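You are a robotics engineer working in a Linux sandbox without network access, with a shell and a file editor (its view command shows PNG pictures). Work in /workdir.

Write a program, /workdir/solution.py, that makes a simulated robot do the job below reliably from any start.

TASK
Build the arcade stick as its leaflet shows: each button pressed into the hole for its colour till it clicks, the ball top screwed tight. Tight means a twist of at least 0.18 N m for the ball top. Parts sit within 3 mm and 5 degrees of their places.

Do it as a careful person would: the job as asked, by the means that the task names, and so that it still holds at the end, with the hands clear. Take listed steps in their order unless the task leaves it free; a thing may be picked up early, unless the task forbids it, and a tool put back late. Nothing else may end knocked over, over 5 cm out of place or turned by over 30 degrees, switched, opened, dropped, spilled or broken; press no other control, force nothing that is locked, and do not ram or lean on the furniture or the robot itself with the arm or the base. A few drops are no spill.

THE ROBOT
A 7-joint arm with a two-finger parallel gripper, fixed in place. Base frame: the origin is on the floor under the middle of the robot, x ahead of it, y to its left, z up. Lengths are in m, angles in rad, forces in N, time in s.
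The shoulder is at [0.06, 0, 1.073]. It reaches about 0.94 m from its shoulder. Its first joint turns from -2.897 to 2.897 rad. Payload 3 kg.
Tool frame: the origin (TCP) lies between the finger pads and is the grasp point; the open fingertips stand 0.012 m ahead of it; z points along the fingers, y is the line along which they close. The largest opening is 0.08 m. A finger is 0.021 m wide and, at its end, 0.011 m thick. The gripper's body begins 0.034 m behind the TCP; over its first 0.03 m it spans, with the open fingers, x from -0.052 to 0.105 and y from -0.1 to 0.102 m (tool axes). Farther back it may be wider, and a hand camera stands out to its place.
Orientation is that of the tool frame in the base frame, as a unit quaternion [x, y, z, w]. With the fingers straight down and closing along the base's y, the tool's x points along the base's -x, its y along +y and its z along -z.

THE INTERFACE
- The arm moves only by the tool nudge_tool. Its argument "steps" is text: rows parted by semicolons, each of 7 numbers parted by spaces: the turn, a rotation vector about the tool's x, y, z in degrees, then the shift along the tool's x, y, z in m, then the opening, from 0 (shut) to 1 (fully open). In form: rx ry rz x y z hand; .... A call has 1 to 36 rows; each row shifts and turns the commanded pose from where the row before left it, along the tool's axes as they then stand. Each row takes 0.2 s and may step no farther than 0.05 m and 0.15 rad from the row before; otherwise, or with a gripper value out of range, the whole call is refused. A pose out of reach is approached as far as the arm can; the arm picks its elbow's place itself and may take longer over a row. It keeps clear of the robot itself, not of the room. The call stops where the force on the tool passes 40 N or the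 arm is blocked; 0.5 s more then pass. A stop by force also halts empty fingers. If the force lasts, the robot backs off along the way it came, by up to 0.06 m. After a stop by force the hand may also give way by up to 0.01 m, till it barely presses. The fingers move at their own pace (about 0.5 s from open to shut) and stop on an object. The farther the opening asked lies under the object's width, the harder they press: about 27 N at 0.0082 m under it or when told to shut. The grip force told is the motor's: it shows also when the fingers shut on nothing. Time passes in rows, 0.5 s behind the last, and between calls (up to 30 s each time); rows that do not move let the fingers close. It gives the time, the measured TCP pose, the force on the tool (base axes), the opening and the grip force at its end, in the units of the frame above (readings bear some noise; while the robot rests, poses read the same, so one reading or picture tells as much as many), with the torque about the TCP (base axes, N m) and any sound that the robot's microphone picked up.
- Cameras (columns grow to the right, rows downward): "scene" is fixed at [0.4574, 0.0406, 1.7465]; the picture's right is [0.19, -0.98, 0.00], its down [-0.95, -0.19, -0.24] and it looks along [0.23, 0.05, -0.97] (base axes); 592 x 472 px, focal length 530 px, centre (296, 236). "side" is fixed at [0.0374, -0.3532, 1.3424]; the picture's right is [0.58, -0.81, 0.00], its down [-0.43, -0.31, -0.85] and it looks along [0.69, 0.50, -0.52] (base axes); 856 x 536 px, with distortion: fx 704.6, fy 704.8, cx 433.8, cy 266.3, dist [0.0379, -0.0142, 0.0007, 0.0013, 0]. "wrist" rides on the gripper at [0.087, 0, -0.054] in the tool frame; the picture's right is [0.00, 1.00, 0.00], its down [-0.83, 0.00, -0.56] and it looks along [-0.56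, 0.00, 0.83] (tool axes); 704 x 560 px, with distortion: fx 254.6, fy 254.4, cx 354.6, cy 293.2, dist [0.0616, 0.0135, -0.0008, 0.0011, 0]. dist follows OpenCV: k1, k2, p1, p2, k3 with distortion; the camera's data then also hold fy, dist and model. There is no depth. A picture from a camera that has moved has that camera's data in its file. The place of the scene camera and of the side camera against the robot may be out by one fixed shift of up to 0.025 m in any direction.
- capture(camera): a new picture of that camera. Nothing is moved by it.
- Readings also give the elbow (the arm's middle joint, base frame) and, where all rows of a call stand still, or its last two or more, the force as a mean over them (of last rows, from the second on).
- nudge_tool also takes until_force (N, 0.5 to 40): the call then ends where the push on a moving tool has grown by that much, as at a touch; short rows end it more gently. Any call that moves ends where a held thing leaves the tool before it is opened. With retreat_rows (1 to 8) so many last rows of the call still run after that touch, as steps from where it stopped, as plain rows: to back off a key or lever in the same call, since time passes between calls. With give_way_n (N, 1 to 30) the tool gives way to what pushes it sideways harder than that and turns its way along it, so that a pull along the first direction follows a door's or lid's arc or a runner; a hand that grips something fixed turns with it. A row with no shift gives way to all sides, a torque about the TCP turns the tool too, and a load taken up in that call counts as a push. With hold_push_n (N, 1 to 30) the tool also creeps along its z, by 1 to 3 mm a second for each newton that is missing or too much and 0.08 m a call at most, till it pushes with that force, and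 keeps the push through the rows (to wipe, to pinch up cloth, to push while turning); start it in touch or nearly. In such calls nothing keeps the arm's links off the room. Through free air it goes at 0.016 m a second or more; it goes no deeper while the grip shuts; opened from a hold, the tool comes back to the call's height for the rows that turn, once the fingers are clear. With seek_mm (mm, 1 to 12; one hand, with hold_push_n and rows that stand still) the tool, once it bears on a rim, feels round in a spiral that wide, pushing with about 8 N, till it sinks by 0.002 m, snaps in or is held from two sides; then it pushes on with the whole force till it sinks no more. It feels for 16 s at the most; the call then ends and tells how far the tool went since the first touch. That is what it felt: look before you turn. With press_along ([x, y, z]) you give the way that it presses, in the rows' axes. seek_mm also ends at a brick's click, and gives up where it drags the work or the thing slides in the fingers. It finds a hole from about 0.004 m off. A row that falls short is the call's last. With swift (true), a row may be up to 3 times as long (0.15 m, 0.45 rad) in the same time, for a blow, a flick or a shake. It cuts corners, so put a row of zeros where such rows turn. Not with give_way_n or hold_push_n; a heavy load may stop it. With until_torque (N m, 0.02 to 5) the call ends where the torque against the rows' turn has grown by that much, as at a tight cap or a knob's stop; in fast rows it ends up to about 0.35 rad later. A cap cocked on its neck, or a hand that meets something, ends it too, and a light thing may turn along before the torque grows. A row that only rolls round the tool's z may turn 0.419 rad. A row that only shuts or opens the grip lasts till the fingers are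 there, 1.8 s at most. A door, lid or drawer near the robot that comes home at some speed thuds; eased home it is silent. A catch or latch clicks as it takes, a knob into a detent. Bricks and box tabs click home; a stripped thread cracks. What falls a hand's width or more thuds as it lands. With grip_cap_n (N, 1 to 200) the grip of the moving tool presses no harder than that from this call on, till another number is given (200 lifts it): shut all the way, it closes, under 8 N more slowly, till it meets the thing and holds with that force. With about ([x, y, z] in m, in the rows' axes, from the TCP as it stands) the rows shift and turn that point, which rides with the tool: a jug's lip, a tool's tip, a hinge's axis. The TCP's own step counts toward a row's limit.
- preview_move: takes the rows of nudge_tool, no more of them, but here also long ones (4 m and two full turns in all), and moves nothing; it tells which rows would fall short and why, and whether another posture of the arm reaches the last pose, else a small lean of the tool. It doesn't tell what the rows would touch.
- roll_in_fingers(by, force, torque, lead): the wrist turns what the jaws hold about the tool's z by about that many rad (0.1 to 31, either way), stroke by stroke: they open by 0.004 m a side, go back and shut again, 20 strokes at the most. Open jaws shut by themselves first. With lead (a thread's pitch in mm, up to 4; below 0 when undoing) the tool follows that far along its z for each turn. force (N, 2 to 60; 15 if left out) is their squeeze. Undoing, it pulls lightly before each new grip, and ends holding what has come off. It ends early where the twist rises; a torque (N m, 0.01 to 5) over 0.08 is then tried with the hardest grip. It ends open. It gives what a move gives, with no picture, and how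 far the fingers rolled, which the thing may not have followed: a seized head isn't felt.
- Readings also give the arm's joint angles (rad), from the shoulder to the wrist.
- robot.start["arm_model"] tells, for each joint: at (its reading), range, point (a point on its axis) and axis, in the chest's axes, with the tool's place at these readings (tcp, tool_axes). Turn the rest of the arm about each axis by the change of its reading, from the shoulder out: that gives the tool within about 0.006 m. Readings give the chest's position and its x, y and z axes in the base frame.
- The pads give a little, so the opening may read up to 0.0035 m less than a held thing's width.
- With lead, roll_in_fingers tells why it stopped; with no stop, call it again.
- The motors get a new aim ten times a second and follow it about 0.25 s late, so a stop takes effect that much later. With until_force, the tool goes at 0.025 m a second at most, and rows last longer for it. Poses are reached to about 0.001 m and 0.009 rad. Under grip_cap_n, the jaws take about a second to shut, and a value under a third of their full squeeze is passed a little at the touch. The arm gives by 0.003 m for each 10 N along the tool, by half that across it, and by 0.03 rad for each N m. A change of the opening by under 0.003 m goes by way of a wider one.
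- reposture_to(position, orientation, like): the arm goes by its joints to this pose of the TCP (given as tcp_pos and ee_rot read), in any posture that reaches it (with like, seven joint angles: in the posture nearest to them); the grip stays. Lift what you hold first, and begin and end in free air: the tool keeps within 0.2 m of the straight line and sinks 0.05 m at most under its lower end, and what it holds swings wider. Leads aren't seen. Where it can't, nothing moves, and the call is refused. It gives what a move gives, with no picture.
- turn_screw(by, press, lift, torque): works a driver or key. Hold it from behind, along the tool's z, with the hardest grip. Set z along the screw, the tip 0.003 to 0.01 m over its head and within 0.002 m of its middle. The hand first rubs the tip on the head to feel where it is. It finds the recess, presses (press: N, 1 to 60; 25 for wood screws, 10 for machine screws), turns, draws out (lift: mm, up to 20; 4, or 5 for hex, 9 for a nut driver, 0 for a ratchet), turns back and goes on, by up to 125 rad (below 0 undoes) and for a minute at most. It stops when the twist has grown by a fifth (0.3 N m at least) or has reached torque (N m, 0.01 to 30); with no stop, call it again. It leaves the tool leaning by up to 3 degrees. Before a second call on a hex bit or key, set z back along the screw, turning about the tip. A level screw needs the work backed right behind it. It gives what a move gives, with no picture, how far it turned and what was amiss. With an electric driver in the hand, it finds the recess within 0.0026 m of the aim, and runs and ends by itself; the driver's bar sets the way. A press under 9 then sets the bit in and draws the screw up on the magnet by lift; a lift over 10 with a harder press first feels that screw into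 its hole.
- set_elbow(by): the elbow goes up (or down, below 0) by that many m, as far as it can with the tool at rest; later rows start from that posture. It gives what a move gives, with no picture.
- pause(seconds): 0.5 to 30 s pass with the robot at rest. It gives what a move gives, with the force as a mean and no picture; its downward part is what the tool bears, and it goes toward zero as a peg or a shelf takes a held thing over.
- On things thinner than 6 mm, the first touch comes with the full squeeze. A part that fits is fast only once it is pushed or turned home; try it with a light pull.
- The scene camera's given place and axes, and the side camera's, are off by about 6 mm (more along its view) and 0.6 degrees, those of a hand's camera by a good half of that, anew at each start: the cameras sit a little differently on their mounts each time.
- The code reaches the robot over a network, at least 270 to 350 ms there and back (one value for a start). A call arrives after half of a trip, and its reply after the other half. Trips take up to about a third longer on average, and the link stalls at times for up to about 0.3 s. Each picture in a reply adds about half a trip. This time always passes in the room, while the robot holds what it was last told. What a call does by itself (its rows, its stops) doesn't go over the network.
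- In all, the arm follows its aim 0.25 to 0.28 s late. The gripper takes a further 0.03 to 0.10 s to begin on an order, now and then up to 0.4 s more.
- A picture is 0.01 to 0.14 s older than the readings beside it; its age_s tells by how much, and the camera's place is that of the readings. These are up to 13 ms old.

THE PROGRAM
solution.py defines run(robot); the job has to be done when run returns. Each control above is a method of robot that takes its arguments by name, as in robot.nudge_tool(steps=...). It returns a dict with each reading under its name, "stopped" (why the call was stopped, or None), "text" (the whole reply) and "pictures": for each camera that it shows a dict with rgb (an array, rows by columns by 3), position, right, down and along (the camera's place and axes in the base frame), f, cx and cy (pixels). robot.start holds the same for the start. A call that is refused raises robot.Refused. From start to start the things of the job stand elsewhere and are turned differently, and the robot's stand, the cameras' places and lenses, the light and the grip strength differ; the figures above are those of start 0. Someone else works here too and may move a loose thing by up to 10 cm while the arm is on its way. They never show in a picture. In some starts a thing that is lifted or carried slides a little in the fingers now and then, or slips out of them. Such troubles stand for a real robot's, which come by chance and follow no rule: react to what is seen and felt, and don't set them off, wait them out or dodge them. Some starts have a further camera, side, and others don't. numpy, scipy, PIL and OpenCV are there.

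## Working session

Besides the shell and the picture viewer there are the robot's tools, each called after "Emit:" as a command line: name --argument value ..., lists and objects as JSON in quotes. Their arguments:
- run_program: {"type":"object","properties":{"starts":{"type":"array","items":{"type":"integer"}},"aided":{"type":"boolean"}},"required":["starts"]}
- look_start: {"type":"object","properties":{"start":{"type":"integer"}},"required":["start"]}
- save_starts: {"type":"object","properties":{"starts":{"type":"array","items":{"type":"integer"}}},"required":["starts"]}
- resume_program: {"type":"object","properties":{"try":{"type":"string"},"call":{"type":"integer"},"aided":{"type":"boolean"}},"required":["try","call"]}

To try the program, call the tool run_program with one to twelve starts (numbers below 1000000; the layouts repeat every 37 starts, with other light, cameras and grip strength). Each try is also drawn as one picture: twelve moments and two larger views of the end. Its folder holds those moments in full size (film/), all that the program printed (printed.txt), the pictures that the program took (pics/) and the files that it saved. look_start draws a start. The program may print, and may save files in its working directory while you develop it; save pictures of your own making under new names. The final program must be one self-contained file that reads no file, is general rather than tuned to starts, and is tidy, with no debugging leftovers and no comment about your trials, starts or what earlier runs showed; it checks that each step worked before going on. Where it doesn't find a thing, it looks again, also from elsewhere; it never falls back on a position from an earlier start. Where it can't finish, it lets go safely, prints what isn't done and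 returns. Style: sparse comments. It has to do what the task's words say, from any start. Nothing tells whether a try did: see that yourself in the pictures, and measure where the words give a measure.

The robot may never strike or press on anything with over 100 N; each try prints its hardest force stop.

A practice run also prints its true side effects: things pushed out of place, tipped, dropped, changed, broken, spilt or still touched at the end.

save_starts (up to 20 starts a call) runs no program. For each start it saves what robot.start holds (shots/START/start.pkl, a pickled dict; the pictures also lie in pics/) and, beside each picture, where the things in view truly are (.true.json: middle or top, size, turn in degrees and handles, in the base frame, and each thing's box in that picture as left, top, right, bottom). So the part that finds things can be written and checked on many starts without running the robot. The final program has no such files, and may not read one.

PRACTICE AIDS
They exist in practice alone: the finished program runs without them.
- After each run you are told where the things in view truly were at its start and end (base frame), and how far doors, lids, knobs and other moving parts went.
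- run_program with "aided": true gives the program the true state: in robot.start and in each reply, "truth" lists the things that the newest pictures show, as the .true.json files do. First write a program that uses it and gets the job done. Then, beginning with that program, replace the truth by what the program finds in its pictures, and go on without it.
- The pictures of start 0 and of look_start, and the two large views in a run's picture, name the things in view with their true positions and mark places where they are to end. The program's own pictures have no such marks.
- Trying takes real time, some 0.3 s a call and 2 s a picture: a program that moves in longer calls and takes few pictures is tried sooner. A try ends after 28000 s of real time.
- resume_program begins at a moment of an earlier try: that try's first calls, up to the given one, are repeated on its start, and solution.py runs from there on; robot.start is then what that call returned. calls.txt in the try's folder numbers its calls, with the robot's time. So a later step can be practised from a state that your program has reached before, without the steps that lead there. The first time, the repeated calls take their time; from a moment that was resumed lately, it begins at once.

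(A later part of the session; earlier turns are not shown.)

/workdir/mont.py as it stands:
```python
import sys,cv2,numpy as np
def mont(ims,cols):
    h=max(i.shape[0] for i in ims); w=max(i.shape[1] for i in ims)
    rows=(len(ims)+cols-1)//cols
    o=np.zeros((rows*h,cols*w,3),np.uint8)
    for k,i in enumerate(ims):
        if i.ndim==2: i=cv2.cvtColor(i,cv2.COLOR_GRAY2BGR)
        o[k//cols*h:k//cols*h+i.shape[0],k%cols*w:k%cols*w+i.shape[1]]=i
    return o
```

```bash
cd /workdir; cat lg.py d19.py rp.py
```

```text
import sys,re,glob
# lg.py START|dir [from] [to] [pattern]
d=sorted(glob.glob('runs/*_start%s/log.txt'%sys.argv[1]))[-1][:-8] if sys.argv[1].isdigit() else sys.argv[1]
a,b=(int(sys.argv[2]),int(sys.argv[3])) if len(sys.argv)>3 else (0,10**6)
pat=sys.argv[4] if len(sys.argv)>4 else ''
n=0
for l in open(d+'/log.txt'):
    m=re.match(r'(\d+) ',l)
    if m: n=int(m.group(1))
    if not a<=n<=b: continue
    l=re.sub(r"\['mean force[^\]]*\]'\]",'',l.rstrip())
    l=re.sub(r"'mean force[^\]]*\]',? ?",'',l)
    l=re.sub(r" q \[[^\]]*\]",'',l)
    l=re.sub(r"nudge (move<)*",'',l)
    l=re.sub(r"stopped in row (\d+): the force on the tool changed.*",r'TOUCH\1',l)
    l=re.sub(r"'stops so far[^']*',? ?",'',l).replace('[]','')
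    l=re.sub(r"\s+",' ',l)
    l=re.sub(r"loose [^|]*",'',l) if 'loose' not in pat else l
    if re.search(pat,l): print(l[:200])
from rp import *
s=sys.argv[1]
S=load(s); m=pickle.load(open(rdir(s)+'/map.pkl','rb'))
idx=[i for i,c in enumerate(S) if c['who'][0]=='survey' or 'tour' in c['who']][:12]
print([(i,S[i]['who']) for i in idx])
ims=[]
for i in [int(a) for a in sys.argv[2].split(',')]:
    sc,v=view(S[i],S[20]['state'])
    g=Grid(m['corner']+.72,sc.desk,.72,4*MM)
    im=np.ascontiguousarray(rgb(S[i])[...,::-1])
    for name,col in (('to_tall',(0,0,255)),('to_mat',(255,0,0)),('to_sheet',(0,200,0))):
        edge=(m[name]<0)&(m[name]>-.006)&(m['off_desk']<0)
        for u in v.project(g.points[edge]).astype(int): cv2.circle(im,tuple(u),1,col,-1)
    ims.append(im)
cv2.imwrite('v/a.png',mont(ims,2))
"""replay helper: rp.load(start or dir) -> shots; rp.view(shot) -> (scene, view)"""
import sys,glob,pickle,os
from mont import *
ns={}
for p in ('a_see','b_arm'): exec(compile(open(f'/workdir/src/{p}.py').read(),p,'exec'),ns)
globals().update({k:v for k,v in ns.items() if not k.startswith('__')})
np.set_printoptions(suppress=True,precision=1,linewidth=200)
def rdir(s): return os.path.dirname(sorted(glob.glob(f'/workdir/runs/*_start{s}/shots.pkl'))[-1]) if str(s).isdigit() else s
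def load(s):
    S=pickle.load(open(rdir(s)+'/shots.pkl','rb'))
    for c in S: c['dir']=rdir(s); c['who']=c['who'] or ['exp']
    return S
def rgb(c): return cv2.imdecode(c['pic']['rgb'],1)
def view(c,state=None,mp=True):
    sc=Scene()
    for k,v in (state or c['state']).items(): setattr(sc,k,v)
    if 'placed' in (state or c['state']): sc.done=len(sc.placed)
    if '013_start41' in c['dir'] and sc.case is not None: sc.case=sc.case+[0,0,.0014,0]; sc.desk=sc.case[2]-CASE_HEIGHT
    if mp and os.path.exists(c['dir']+'/map.pkl') and c['who'][0] not in ('find_case','calibrate','survey'):
        m=pickle.load(open(c['dir']+'/map.pkl','rb'))
        for k in ('to_mat','to_tall','to_sheet','past_sheet_edge','off_desk','walls'): setattr(sc,k,m.get(k,-m['to_sheet']))
        sc.grid=Grid(m['corner']+.72,sc.desk,.72,4*MM)
    pic=dict(c['pic']); pic['rgb']=rgb(c)
    return sc,sc.prepare(View(pic,c['p'],c['R'],c['w']))
def held(c):
    if not c['held']: return None
    k,ce,ax=c['held']; return Part(k,c['p']+c['R']@ce,c['R']@ax)
def draw(im,v,pts,col=(0,255,0),s=1,off=(0,0)):
    h=cv2.convexHull(np.round(((v.project(pts)+.5-off)*s-.5)*8).astype(np.int32)); cv2.polylines(im,[h],True,col,1,cv2.LINE_AA,3)
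if __name__=='__main__':
    S=load(sys.argv[1]); idx=[int(i) for i in sys.argv[2].split(',')]
    x0,y0,x1,y1=map(int,sys.argv[3].split(',')) if len(sys.argv)>3 else (0,0,704,560)
    cols=int(sys.argv[4]) if len(sys.argv)>4 else 3
    W=min(1400//cols,900); ims=[]
    for i in idx:
        im=cv2.resize(rgb(S[i])[y0:y1,x0:x1,::-1],None,fx=W/(x1-x0),fy=W/(x1-x0),interpolation=cv2.INTER_CUBIC)
        cv2.putText(im,'#%d %s'%(i,S[i]['who'][0]),(5,20),0,.6,(0,0,255),2); ims.append(im)
    cv2.imwrite('v/a.png',mont(ims,cols))
```

```bash
cd /workdir && head -c 3500 runs/044_start382/log.txt; echo; cat src/b_arm.py
```

```text
1 nudge move<swing_to<find_case t2 rows 19 [-109.1  389.8 1106.4] F [-1.5, -0.1, -0.8] Mz -0.01 w80.2 q [0.44 -1.26 1.04 2.30 0.99 1.73 0.91] ["out of reach, approached as far as the arm can: row 4 (row 4: the arm would meet the robot's body; short by 0.011 m and 0.035 rad)"] 
2 nudge move<swing_to<find_case t4 rows 15 [-109.2  389.7 1106.4] F [0.1, 0.1, 0.7] Mz 0.01 w80.2 q [0.44 -1.27 1.04 2.30 0.99 1.73 0.92] ["out of reach, approached as far as the arm can: row 1 (row 1: the arm would meet the robot's body; short by 0.028 m and 0.07 rad)"] 
3 set_e swing_to<find_case<build t5 rows 1 [-109.2  389.7 1106.4] F [-1.1, -0.1, -0.3] Mz 0.01 w80.2 q [0.44 -1.27 1.04 2.30 0.99 1.73 0.92] ['out of reach, approached as far as the arm can: row 1'] 
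4 nudge move<swing_to<find_case t7 rows 12 [-109.2  389.7 1106.4] F [0.4, 0.4, 0.4] Mz 0.02 w80.2 q [0.44 -1.27 1.04 2.30 0.99 1.73 0.92] ["out of reach, approached as far as the arm can: row 1 (row 1: the arm would meet the robot's body; short by 0.029 m and 0.105 rad)"] 
5 LOOK #0 ['find_case', 'build'] cpu1 
6 nudge move<calibrate<build t10 rows 18 [-109.2  389.7 1106.4] F [1.0, -0.1, -0.4] Mz 0.0 w80.2 q [0.44 -1.27 1.04 2.30 0.99 1.73 0.92] ["out of reach, approached as far as the arm can: row 1 (row 1: the arm would meet the robot's body; short by 0.03 m and 0.035 rad)"] 
7 LOOK #1 ['calibrate', 'build'] cpu2 
8 nudge move<calibrate<build t12 rows 19 [-109.2  389.7 1106.4] F [0.2, -0.8, 0.1] Mz 0.02 w80.2 q [0.44 -1.27 1.04 2.30 0.99 1.73 0.92] ["out of reach, approached as far as the arm can: row 1 (row 1: the arm would meet the robot's body; short by 0.029 m and 0.035 rad)"] 
9 LOOK #2 ['calibrate', 'build'] cpu3 
10 nudge move<calibrate<build t15 rows 19 [-109.2  389.7 1106.4] F [0.4, -0.4, -0.1] Mz 0.0 w80.2 q [0.44 -1.26 1.04 2.30 0.99 1.73 0.92] ["out of reach, approached as far as the arm can: row 1 (row 1: the arm would meet the robot's body; short by 0.029 m and 0.052 rad)"] 
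11 LOOK #3 ['calibrate', 'build'] cpu4 
12 nudge move<calibrate<build t18 rows 23 [-109.2  389.7 1106.4] F [-0.5, -0.4, -0.2] Mz -0.01 w80.2 q [0.44 -1.27 1.04 2.30 0.99 1.73 0.92] ["out of reach, approached as far as the arm can: row 1 (row 1: the arm would meet the robot's body; short by 0.023 m and 0.105 rad)"] 
13 LOOK #4 ['calibrate', 'build'] cpu6 
14 nudge move<calibrate<build t20 rows 36 [-109.2  389.7 1106.4] F [0.2, -0.2, -0.2] Mz 0.01 w80.2 q [0.44 -1.27 1.04 2.30 0.99 1.73 0.92] ["out of reach, approached as far as the arm can: row 1 (row 1: the arm would meet the robot's body; short by 0.014 m and 0.105 rad)"] 
15 LOOK #5 ['calibrate', 'build'] cpu7 
16 nudge move<calibrate<build t23 rows 36 [-109.2  389.7 1106.4] F [-0.1, -0.3, 0.8] Mz 0.01 w80.2 q [0.44 -1.26 1.04 2.30 0.99 1.73 0.92] ["out of reach, approached as far as the arm can: row 1 (row 1: the arm would meet the robot's body; short by 0.014 m and 0.105 rad)"] 
17 LOOK #6 ['calibrate', 'build'] cpu8 
18 nudge move<calibrate<build t26 rows 23 [-109.2  389.7 1106.4] F [-0.4, 0.6, 0.0] Mz -0.01 w80.2 q [0.44 -1.27 1.04 2.30 0.99 1.73 0.92] ["out of reach, approached as far as the arm can: row 1 (row 1: the arm would meet the robot's body; short by 0.021 m and 0.105 rad)"] 
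19 LOOK #7 ['calibrate', 'build'] cpu9 
20 nudge move<survey<build t29 rows 4 [-107.7  388.8 1047.8] F [-0.9, -0.4, -0.6] Mz -0.01 w80.2 q [0.47 -1.31 1.15 2.40 1.09 1.65 0.89] ['mean force: [-0.24, 0.21, -0.43]'] 
21 nudge move<swing_to<survey t30 rows 26 [-101.8  390.5 1048.


MAST = np.array([-0.165, 0.17])  # the scene camera's, on the robot's stand
STRAIGHT = 0.47  # the elbow's angle at full stretch


def poses_of(positions, yaw, pitch=0.0, roll=0.0):
    """Poses of the tool. A pitch above zero lifts the camera's side of the hand, a roll lifts one finger."""
    return np.stack(np.broadcast_arrays(*np.moveaxis(positions, -1, 0), yaw, pitch, roll), -1)


def tool_axes(poses):
    yaw, pitch, roll = poses[..., 3], poses[..., 4:5], poses[..., 5:]
    ahead = np.stack([np.cos(yaw), np.sin(yaw), np.zeros_like(yaw)], -1)
    up = np.cos(roll) * UP + np.sin(roll) * np.cross(UP, ahead)
    return np.stack([np.sin(pitch) * up - np.cos(pitch) * ahead, np.cross(up, ahead),
                     -np.cos(pitch) * up - np.sin(pitch) * ahead], -1)


def raised(pose, by):
    return pose + by * np.eye(6)[2]


def at_height(poses, z):
    poses = np.array(poses, float)
    poses[..., 2] = z
    return poses


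def hand_points(gap):
    """Surface points of the fingers, the palm, the camera on its stalk and the box opposite."""
    across = np.linspace(-102, 102, 19)
    x, y = lattice([-29, -19, -10, 0, 10, 19, 29], across).T
    back = np.maximum(np.interp(np.abs(x), [10, 19, 29], [23, 26, 31]), np.interp(np.abs(y), [66, 102], [23, 37]))
    palm = np.c_[x, y, -back]
    pieces = [palm, lattice([-33], across, [-38, -53, -68, -84, -100]), lattice([33], across, [-38, -60, -100]),
              lattice([-53, -42], np.linspace(-24, 24, 5), [-47, -60, -72, -85]), lattice([45, 60], [0], [-60]),
              lattice([72, 83, 94, 105], np.linspace(-16, 16, 4), [-49, -78])]
    return np.concatenate([np.concatenate(pieces) * MM, *finger_points(gap)])


class Arm:
    """Moves the tool, and foresees how the joints will follow it."""

    def __init__(self, robot):
        self.robot, self.heard, self.mounts = robot, "", []
        start, model = robot.start, robot.start["arm_model"]
        chest, axes = np.array(start["chest position"]), np.array(start["chest axes"])
        self.rest, self.limits = np.array(model["at"]), np.array(model["range"])
        self.pivots, self.pivot_axes = chest + model["point"] @ axes, unit(model["axis"] @ axes)
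        self.rest_tool = chest + model["tcp"] @ axes, (model["tool_axes"] @ axes).T
        self.shoulder, self.limits[3, 0] = self.pivots[0], STRAIGHT
        self.read(start)
        self.gap = self.width

    def read(self, reply):
        self.position, self.axes = np.array(reply["tcp_pos"]), Rotation.from_quat(reply["ee_rot"]).as_matrix()
        self.joints, self.width = np.array(reply["joint angles"]), reply["grip_width"]
        self.listen(reply)
        return reply["stopped"] or ("a pose is out of reach" if "out of reach" in reply["text"] else None)

    def listen(self, reply):
        self.heard += "".join(line for line in reply["text"].splitlines() if line.startswith("heard"))
        return reply

    def bearing(self, poses):
        return np.arctan2(poses[..., 1] - self.shoulder[1], poses[..., 0] - self.shoulder[0])

    def unwound(self, poses):
        """The poses with the yaws at which the wrist's last joint reaches them."""
        poses = np.array(poses, float)
        middle = self.bearing(poses) - self.limits[6].mean()
        poses[..., 3] = middle + wrap(poses[..., 3] - middle)
        return poses

    @property
    def pose(self):
        yaw, middle = np.arctan2(-self.axes[0, 1], self.axes[1, 1]), self.bearing(self.position) - self.joints[6]
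        pitch, roll = np.arctan2(self.axes[2, 0], -self.axes[2, 2]), -np.arcsin(self.axes[2, 1])
        return poses_of(self.position, middle + wrap(yaw - middle), pitch, roll)

    def capture(self):
        """A wrist picture. The camera's place is read more finely than the tool's, so it renews that too."""
        picture = self.listen(self.robot.capture(camera="wrist"))["pictures"]["wrist"]
        view = View(picture, self.position, self.axes, self.width)
        position, axes = view.given
        self.mounts.append(axes.T @ np.c_[self.axes, self.position - position])
        mount = np.mean(self.mounts, 0)
        self.axes = view.tool_axes = Rotation.from_matrix(axes @ mount[:, :3]).as_matrix()
        self.position = view.tool_position = position + axes @ mount[:, 3]
        return view

    def follow(self, poses, **options):
        """Takes one row to each pose; gives the reason if it was stopped."""
        for first in range(0, len(poses), 34):
            position, axes, rows = self.position, self.axes, []
            for pose in poses[first:first + 34]:
                turned = tool_axes(pose)
                turn = Rotation.from_matrix(axes.T @ turned).as_rotvec(degrees=True)
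                rows.append([*turn, *(pose[:3] - position) @ axes])
                position, axes = pose[:3], turned
            stopped = self.nudge(rows + [[0] * 6] * 2, **options)
            if stopped:
                return stopped
        return None

    def nudge(self, rows, **options):
        steps = ";".join(" ".join(f"{value:.6f}" for value in (*row, min(self.gap / 0.08, 1))) for row in rows)
        return self.read(self.robot.nudge_tool(steps=steps, **options))

    def move(self, *waypoints, step=0.03, **options):
        poses, last = [], self.pose
        for goal in waypoints:
            change = goal - last
            turn = 9 * Rotation.from_matrix(tool_axes(last).T @ tool_axes(last + change / 9)).magnitude()
            rows = max(np.linalg.norm(change[:3]) / step, turn / 0.11)
            if rows > 0.02 or goal is waypoints[-1]:
                poses += list(np.linspace(last, goal, int(np.ceil(rows)) + 1 + (rows == 0))[1:])
                last = goal
        return self.follow(poses, **options)

    def grip(self, gap):
        self.gap = gap
        self.nudge([[0] * 6] * 2)

    def chain(self, joints):
        """The pivots, their axes and the tool's place for each row of joint angles."""
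        turn, shift, pivots, axes = np.tile(np.eye(3), (len(joints), 1, 1)), np.zeros((len(joints), 3)), [], []
        for pivot, axis, angles in zip(self.pivots, self.pivot_axes, (joints - self.rest).T):
            pivots.append(turn @ pivot + shift)
            axes.append(turn @ axis)
            turn = turn @ Rotation.from_rotvec(angles[:, None] * axis).as_matrix()
            shift = pivots[-1] - turn @ pivot
        return np.stack(pivots, 1), np.stack(axes, 1), turn @ self.rest_tool[0] + shift, turn @ self.rest_tool[1]

    def outline(self, pivots, axes, position, turn):
        """The centres of balls that hold the forearm and the wrist, and how far they are clear of the robot."""
        wrist, forearm, side = pivots[:, 4], axes[:, 4], axes[:, 5]
        balls = np.array([wrist + 0.1 * side, wrist + 0.08 * side - 0.09 * forearm, pivots[:, 3]]
                         + [wrist - back * forearm for back in (0, 0.18, 0.28)]
                         + [position - back * turn[..., 2] for back in (0.135, 0.18, 0.225)])
        offsets = [balls[..., :2] - MAST] + [balls - self.shoulder - hub * axes[:, 1] for hub in (-0.07, 0.07)]
        return balls, np.min([np.linalg.norm(offset, axis=2) for offset in offsets], (0, 1)) - 0.125

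    def foresee(self, paths, granted):
        """For each path of poses: whether the joints can follow it, the arm's outline on the way and the elbow's bend
        at its end. The first few poses are taken for granted."""
        joints, slacks, outlines = np.tile(self.joints, (len(paths), 1)), [], []
        model_error = self.chain(self.joints[None])[2] - self.position
        for poses in paths.transpose(1, 0, 2):
            for _ in range(3):
                pivots, axes, position, turn = self.chain(joints)
                error = np.c_[poses[:, :3] + model_error - position,
                              Rotation.from_matrix(tool_axes(poses) @ turn.transpose(0, 2, 1)).as_rotvec()]
                rates = np.concatenate([np.cross(axes, position[:, None] - pivots), axes], 2)
                pull = np.linalg.solve(rates.transpose(0, 2, 1) @ rates + 1e-5 * np.eye(6), error[..., None])
                joints = joints + np.clip((rates @ pull)[..., 0], -0.5, 0.5)
                joints[:, 3] = np.maximum(joints[:, 3], STRAIGHT + 0.05)
            balls, clear = self.outline(pivots, axes, position, turn)
            slacks.append(np.c_[joints - self.limits[:, 0] - 0.06, self.limits[:, 1] - 0.06 - joints, clear,
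                                3 * MM - np.abs(error)])
            outlines.append(balls)
        able = (np.min(slacks[granted:], 0) > np.minimum(slacks[granted - 1] - 2 * MM, 0)).all(1)
        return able, np.transpose(outlines, (2, 0, 1, 3)), joints[:, 3] - STRAIGHT

    def is_twisted(self):
        return abs(self.joints[2]) > 0.6

    def reposture(self, pose, twist):
        """Goes to a pose by the joints, with the upper arm twisted about itself as asked."""
        bearing = self.bearing(pose)
        like = [bearing - twist, self.joints[1], twist, self.joints[3], 0, 1.1, bearing - pose[3]]
        try:
            self.read(self.robot.reposture_to(position=pose[:3].tolist(), like=[float(angle) for angle in like],
                                              orientation=Rotation.from_matrix(tool_axes(pose)).as_quat().tolist()))
        except self.robot.Refused:
            pass

    def set_twist(self, twist):
        """Raises the elbow first: an upright upper arm twists without swinging the rest about."""
        if self.is_twisted():
            self.read(self.robot.set_elbow(by=0.3))
        self.reposture(self.pose, twist)
```

```bash
cd /workdir && sed -n 1,330p src/c_job.py
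```

```text
class Failed(Exception):
    """The job cannot be finished."""


class Setback(Exception):
    """A step went wrong and is to be begun again."""


class Blocked(Setback):
    """There seems to be no free way."""


class Misfit(Setback):
    """A button sits askew in its hole."""


TIGHT = 0.26
CRUISE = 0.14
ROOM_GAPS, DESK_GAP = slice(4), 4  # columns of Scene.gaps
UPRIGHT_REACH = 0.54  # where the upper arm stands upright
WRIST_RADIUS = 0.056
CAMERA_OFFSET = 0.087  # along the tool's x
SLOW = 2 * MM  # a row's step where something might be touched
YAWS = np.radians(np.arange(0, 360, 7.5))
PITCHES = np.radians(np.arange(-35, 55, 5))


def upright_pitch(axis):
    """The pitch at which an axis, given in the tool's frame, is most nearly upright."""
    return np.arctan2(axis[..., 0], 0.2 * axis[..., 1] ** 2 - axis[..., 2])


class Builder:
    def __init__(self, robot):
        self.robot, self.arm, self.scene = robot, Arm(robot), Scene()
        self.held = None  # a Part in the tool's frame
        self.held_width, self.heap, self.false_starts = 0.0, None, 0
        self.failed_grasps = []

    # Looking and moving

    def carried(self):
        if self.held is None:
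            return None
        return Part(self.held.kind, self.arm.position + self.arm.axes @ self.held.centre, self.arm.axes @ self.held.axis)

    def look(self):
        return self.scene.prepare(self.arm.capture())

    def observe(self):
        view = self.look()
        view.case_seen = self.scene.update(view, self.carried())
        return view

    def polar(self, bearing, radius, height, spin=0.0, pitch=0.0):
        place = at_height(self.arm.shoulder + radius * about_z(bearing)[:, 0], self.scene.desk + height)
        return poses_of(place, bearing + spin, pitch)

    def hub(self):
        return self.polar(self.arm.bearing(self.scene.case), 0.42, 0.2)

    def gaps(self, poses, gap, but=None):
        batches = np.array_split(poses, len(poses) // 200 + 1)
        hands = (some[:, None, :3] + hand_points(gap) @ tool_axes(some).transpose(0, 2, 1) for some in batches)
        return np.concatenate([self.scene.gaps(points, but) for points in hands])

    def routes(self, goals, by_hub):
        """Waypoints to each goal: up, across (turning at the hub if asked) and down."""
        here, cruise = np.tile(self.arm.pose, (len(goals), 1)), self.scene.desk + CRUISE
        up, over = (at_height(poses, np.maximum(poses[:, 2], cruise)) for poses in (here, goals))
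        if not by_hub:
            there = self.is_over(goals)
            up[there], over[there] = here[there], at_height(goals[there], here[0, 2])
            return np.stack([here, up, over, goals], 1)
        hub = self.hub()
        turns = [poses_of(hub[:3], poses[:, 3] - self.arm.bearing(poses) + hub[3], *poses.T[4:]) for poses in (here, goals)]
        return np.stack([here, up, *turns, over, goals], 1)

    def plan(self, goals, costs, gap, but=None, wanted=8 * MM, margin_cut=0.0):
        """The cheapest goal that the arm can get to without touching anything: its index and its route."""
        goals = self.arm.unwound(goals)
        gaps = self.gaps(goals, gap, but)
        gaps[:, ROOM_GAPS] += margin_cut
        costs = costs + (np.clip(1 - gaps / wanted, 0, 1) ** 2).sum(1)
        costs = costs + 0.08 * np.abs(goals[:, 3] - self.arm.bearing(goals) + self.arm.joints[6])
        order, least, best = [i for i in np.argsort(costs) if gaps[i].min() > 0], np.inf, None
        while order and least > costs[order[0]] + 0.4:
            batch, order, options = order[:60], order[60:], []
            for by_hub in (False, True):
                routes = self.routes(goals[batch], by_hub)
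                counts = (3, 8, 16, 8, 4) if by_hub else (3, 24, 4)
                paths = np.concatenate([np.linspace(routes[:, k], routes[:, k + 1], n + 1, axis=1)[:, 1:]
                                        for k, n in enumerate(counts)], 1)
                able, balls, bend = self.arm.foresee(paths, counts[0])
                room = np.min(self.scene.room_gaps(balls)[::3], (0, 3)) - WRIST_RADIUS
                room[:, -1] = self.scene.gaps(balls[:, -1]).min(1) + 5 * MM - WRIST_RADIUS
                able &= room.min(1) > min(8 * MM, room[:, 0].max())
                strain = 0.15 * by_hub + np.clip(1 - room[:, -1] / 0.03, 0, 1) ** 2 + 2 * np.clip(1 - bend / 0.5, 0, 1) ** 2
                options += [(costs[batch[k]] + strain[k], batch[k], routes[k], paths[k, 2:-3]) for k in np.flatnonzero(able)]
            for cost, index, route, path in sorted(options, key=lambda option: option[0]):
                if cost < least:
                    across = self.gaps(path, max(gap, self.arm.width)).min(1)
                    if across.min() > min(across[0], across[-1], 6 * MM) - MM:
                        least, best = cost, (index, route)
        if best is None:
            raise Blocked("no free way")
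        return best

    def move(self, *waypoints, **options):
        """Moves through free air."""
        stopped = self.arm.move(*waypoints, **options)
        self.check_hold()
        if stopped:
            raise Setback(stopped)

    def feel(self, goal, step=SLOW, force=4.0):
        """Goes sideways, then slowly up or down to a pose, and tells whether something was touched on the way."""
        slope = np.cross(tool_axes(goal)[:, 1], -about_z(goal[3])[:, 0])  # a rolled hand comes in aslant
        start = goal + np.pad(slope / slope[2], (0, 3)) * (self.arm.position[2] - goal[2])
        stopped = self.arm.move(start, goal, step=step, until_force=force)
        self.check_hold()
        return bool(stopped)

    def check_hold(self):
        if self.held and self.arm.width < 0.5 * self.held_width:
            self.scene.lose(self.held.kind)
            caught_on_edge = self.held.kind == "washer" and self.arm.width > 0.4 * MM
            self.held = Part("washer", np.zeros(3), np.array([0, 1.0, 0])) if caught_on_edge else None
            self.held_width = self.arm.width
            raise Setback("the part slipped")

    def travel(self, goals, costs=0.0):
        _, route = self.plan(np.atleast_2d(goals), costs, self.arm.width, wanted=30 * MM)
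        self.move(*route[1:])

    def is_over(self, goals):
        change = goals - self.arm.pose
        return (np.linalg.norm(change[..., :2], axis=-1) < 10 * MM) & (np.abs(wrap(change[..., 3:])).max(-1) < 0.04)

    def yaws(self):
        """The yaws to choose from, and a bonus for keeping the present one."""
        across = self.scene.walls[0][0]
        yaws = np.append(YAWS + np.arctan2(across[1], across[0]), self.arm.pose[3])
        bonus = np.append(np.zeros(len(YAWS)), -0.3)
        if self.held and self.held.kind == "ball":
            spin = wrap(yaws - self.arm.bearing(to_world(self.scene.case, SHAFT)) - 2.6)
            return yaws[np.abs(spin) < 0.7], bonus[np.abs(spin) < 0.7]
        return yaws, bonus

    def rise(self):
        self.arm.move(at_height(self.arm.pose, max(self.arm.position[2], self.scene.desk + CRUISE)), step=0.015)

    def regroup(self, twist=0.0):
        """Takes the hand into the open and sets the elbow anew."""
        perch = self.polar(self.arm.bearing(self.scene.case), UPRIGHT_REACH, 0.3)
        try:
            self.travel(perch)
        except Setback:
            self.rise()
            self.arm.move(self.routes(perch[None], True)[0, 2], perch)
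        self.arm.set_twist(twist)

    # Surveying

    def find_case(self):
        scene, camera = self.scene, self.robot.start["pictures"]["scene"]
        middle = self.arm.bearing(camera["position"] + camera["along"] * (scene.desk - camera["position"][2])
                                  / camera["along"][2])
        for turn in np.radians([0, -30, 30, -65, 65]):
            self.swing_to(middle + turn)
            view = self.look()
            scene.take_white(view)
            case, share, _ = scene.search_case(scene.prepare(view), view.hand, (0, 1, 2, 3))
            if share > 0.6:
                scene.case, scene.desk = case, case[2] - CASE_HEIGHT
                return
        raise Failed("the case is nowhere to be seen")

    def swing_to(self, bearing):
        """Goes round the robot to a place high over the desk."""
        arm, here = self.arm, self.arm.pose
        start = arm.bearing(here)
        first = [start, distance(here, arm.shoulder), here[2] - self.scene.desk, here[3] - start, here[4]]
        way = [self.polar(*place) for place in np.linspace(first, [bearing, 0.36, 0.44, 0, 0], 7)[1:]]
        if arm.move(*way):
            arm.reposture(way[-1], arm.joints[2])
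        if arm.is_twisted():
            arm.move(self.polar(bearing, UPRIGHT_REACH, 0.4))
            arm.set_twist(0.0)
            arm.move(way[-1])

    def calibrate(self):
        """Looks at the panel with the hand turned and pitched, which shows how the camera really sits."""
        scene, views, traced = self.scene, [], []
        shots = [(0, 0, 0.30), (0, 0, 0.20), (0, 30, 0.19), (90, 0, 0.17), (170, 0, 0.17), (170, -25, 0.19), (90, 15, 0.2)]
        for spin, pitch, height in shots * 4:
            radius = max(distance(scene.case, self.arm.shoulder), 0.41)
            pose = self.polar(self.arm.bearing(scene.case), radius, height, *np.radians([spin, pitch]))
            pose[:2] -= 0.02 * tool_axes(pose)[:2, 0]
            self.arm.move(pose)
            view = self.look()
            case, share, edges = scene.search_case(view, view.hand, (0, 1, 2, 3))
            if share < 0.6:
                continue
            if distance(case, scene.case) > 0.02 or abs(wrap(case[3] - scene.case[3])) > 0.04:
                views, traced = [], []
            scene.case = case
            scene.take_white(view)
            views, traced = views[1 - len(shots):] + [view], traced[1 - len(shots):] + [edges]
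            if len(views) == len(shots) and scene.calibrate(views, traced):
                return
        raise Failed("the camera could not be calibrated on the case")

    def survey(self):
        """Maps the desk from high up, then looks it over from nearer."""
        scene, views = self.scene, []
        bearing = self.arm.bearing(scene.case)
        self.arm.move(at_height(self.arm.pose, scene.desk + 0.3))
        for turn in np.radians([-25, 0, 25]):
            self.swing_to(bearing + turn)
            views.append(self.look())
        self.arm.move(at_height(poses_of(scene.case[:3], bearing), scene.desk + 0.32))
        views.append(self.look())
        for view in views:
            scene.locate_case(view)
            scene.locate_stand(view)
            scene.gather(view)
        if not scene.map_desk(self.arm.shoulder):
            raise Failed("the desk could not be made out")
        for view in views:
            scene.update(view)
        self.heap = np.median([part.centre for part in scene.loose if part.kind in COLOURS] or [scene.case[:3]], 0)
        for _ in self.tour(0.15, 0.0, 0.33, over_case=False):
            pass

    def tour(self, spread, spin, extent, over_case=True):
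        """Looks over the desk round the parts, and yields after each picture."""
        scene = self.scene
        points = scene.grid.points[::4, ::4].reshape(-1, 3)
        reach, away = (np.linalg.norm(points[:, :2] - place[:2], axis=1) for place in (self.arm.shoulder, self.heap))
        covered = np.min([scene.grid.read(image, points) for image in (scene.to_mat, scene.to_sheet, -scene.off_desk)], 0)
        beside_case = box_distance(to_local(scene.case, points), CASE_HALF) > 0
        unseen = points[(covered > 0.015) & (reach < 0.9) & (away < extent) & (beside_case | over_case)]
        while len(unseen):
            near = np.linalg.norm(unseen[:, None] - unseen, axis=2) < spread
            best = np.argmax(near.sum(1) / (0.2 + np.linalg.norm(unseen - self.heap, axis=1)))
            target, unseen = unseen[near[best]].mean(0), unseen[~near[best]]
            view = near[best].sum() > 15 and self.view_from_above(target, spread + 0.07, spin)
            if view:
                self.remap([view])
                yield view

    def remap(self, views):
        for view in filter(None, views):
            self.scene.gather(view)
        self.scene.map_desk(self.arm.shoulder)

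    def find(self, kind):
        """The loose parts of a kind that have been seen from two sides, the nearest first."""
        tours = chain(self.tour(0.13, 0.0, 0.45), self.tour(0.12, np.pi, 0.45), self.tour(0.15, np.pi / 2, 0.8))
        tried = []
        while True:
            def tries(part):
                return sum(distance(part.centre, place) < 0.06 for place in tried)

            parts = [part for part in self.scene.loose if part.kind == kind and (part.confirmed or tries(part) < 3)]
            parts = [part for part in parts if part.panel] or sorted(parts, key=lambda part: -part.match)
            parts = sorted(parts[:self.scene.count_loose(kind)], key=lambda part: distance(part.centre, self.arm.position))
            if any(part.confirmed for part in parts):
                return [part for part in parts if part.confirmed]
            if parts:
                self.view_from_above(parts[0].centre, 0.2, tries(parts[0]) * np.pi / 2)
                tried.append(parts[0].centre)
            elif next(tours, None) is None:
                raise Failed(f"no {kind} part can be found")

    def view_from_above(self, target, height, spin, pitched=True):
        offsets = np.r_[[[0, 0]], 0.06 * circle(6), 0.12 * circle(8)]
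        choices = lattice(np.arange(len(offsets)), np.radians([-60, 0, 60, 120, 180]), np.radians([0, 30]))
        shift = offsets[choices[:, 0].astype(int)]
        goals = poses_of(np.c_[target[:2] + shift, np.full(len(shift), self.scene.desk + height)],
                         self.arm.bearing(target) + choices[:, 1], choices[:, 2])
        try:
            self.travel(goals, 10 * np.linalg.norm(shift, axis=1) + 0.4 * np.abs(choices[:, 1] - spin)
                        + np.abs(choices[:, 2] - pitched * spin / 6))
        except Setback:
            return None
        return self.observe()

    def look_at_case(self):
        for height in (0.24, 0.36):
            view = self.view_from_above(self.scene.case[:3], height, 0.0)
            if view and view.case_seen:
                return view
        return None

    # Picking and placing

    def grasps(self, part, skew, gap, off_middle, rolls):
        """Tool poses that grip a part, their costs, and the part's axis as each takes it. A lying part that is
        taken askew turns in the fingers, till they hold it by its sides or by its ends."""
        shape, (yaws, bonus) = part.shape, self.yaws()
        if part.kind == "ball":
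            part = replace(part, axis=self.scene.ball_axis)
        axes = np.tile(part.axis, (len(yaws), 1))
        if not part.stands:
            squares = np.arctan2(part.axis[1], part.axis[0]) + np.array([0, np.pi])
            skews = np.array([skew, skew, -skew, -skew])
            turned = Rotation.from_rotvec(np.outer(wrap(4 * skews) / 4, UP)).apply(part.axis)
            any_way = slice(None if part.kind == "ball" or part.axis[2] < -0.9 else 0)
            yaws, bonus = np.r_[np.tile(squares, 2) + skews, yaws[any_way]], np.r_[np.zeros(4), bonus[any_way]]
            axes = np.r_[turned, axes[any_way]]
        ends = [1, -1] if part.kind == "sleeve" and not part.stands else [1]
        rises = [0, 8 * MM] if part.panel else [0]
        which, pitch, roll, end, rise = lattice(np.arange(len(yaws)), PITCHES, rolls, ends, rises).T
        which = which.astype(int)
        poses, axes = poses_of(part.centre, yaws[which], pitch, roll), end[:, None] * axes[which]
        costs = bonus[which] - 0.3 * self.is_over(poses) + 3 * np.abs(roll) + 200 * rise
        for failed in self.failed_grasps:
            costs += 2 * (distance(failed, part.centre) < 0.03) * (np.abs(wrap(poses - failed)[:, 3:]).max(1) < 0.4)
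        if part.stands:
            poses[:, 2] += shape.grip_height - shape.height / 2 - 0.015 * np.abs(roll)
        elif part.kind != "ball" and not skew:
            poses[:, :3] += axes * 6.5 * MM
        fingertips = np.abs(tool_axes(poses)[:, 2]) @ [10.5 * MM, gap / 2 + 11 * MM, 12 * MM]
        poses[:, 2] = np.maximum(poses[:, 2], self.scene.floor_under(part.centre) + fingertips + 2.5 * MM) + rise
        if part.stands and not part.panel:
            waist = part.centre + (shape.grip_height - 7 * MM - shape.height / 2) * UP
```

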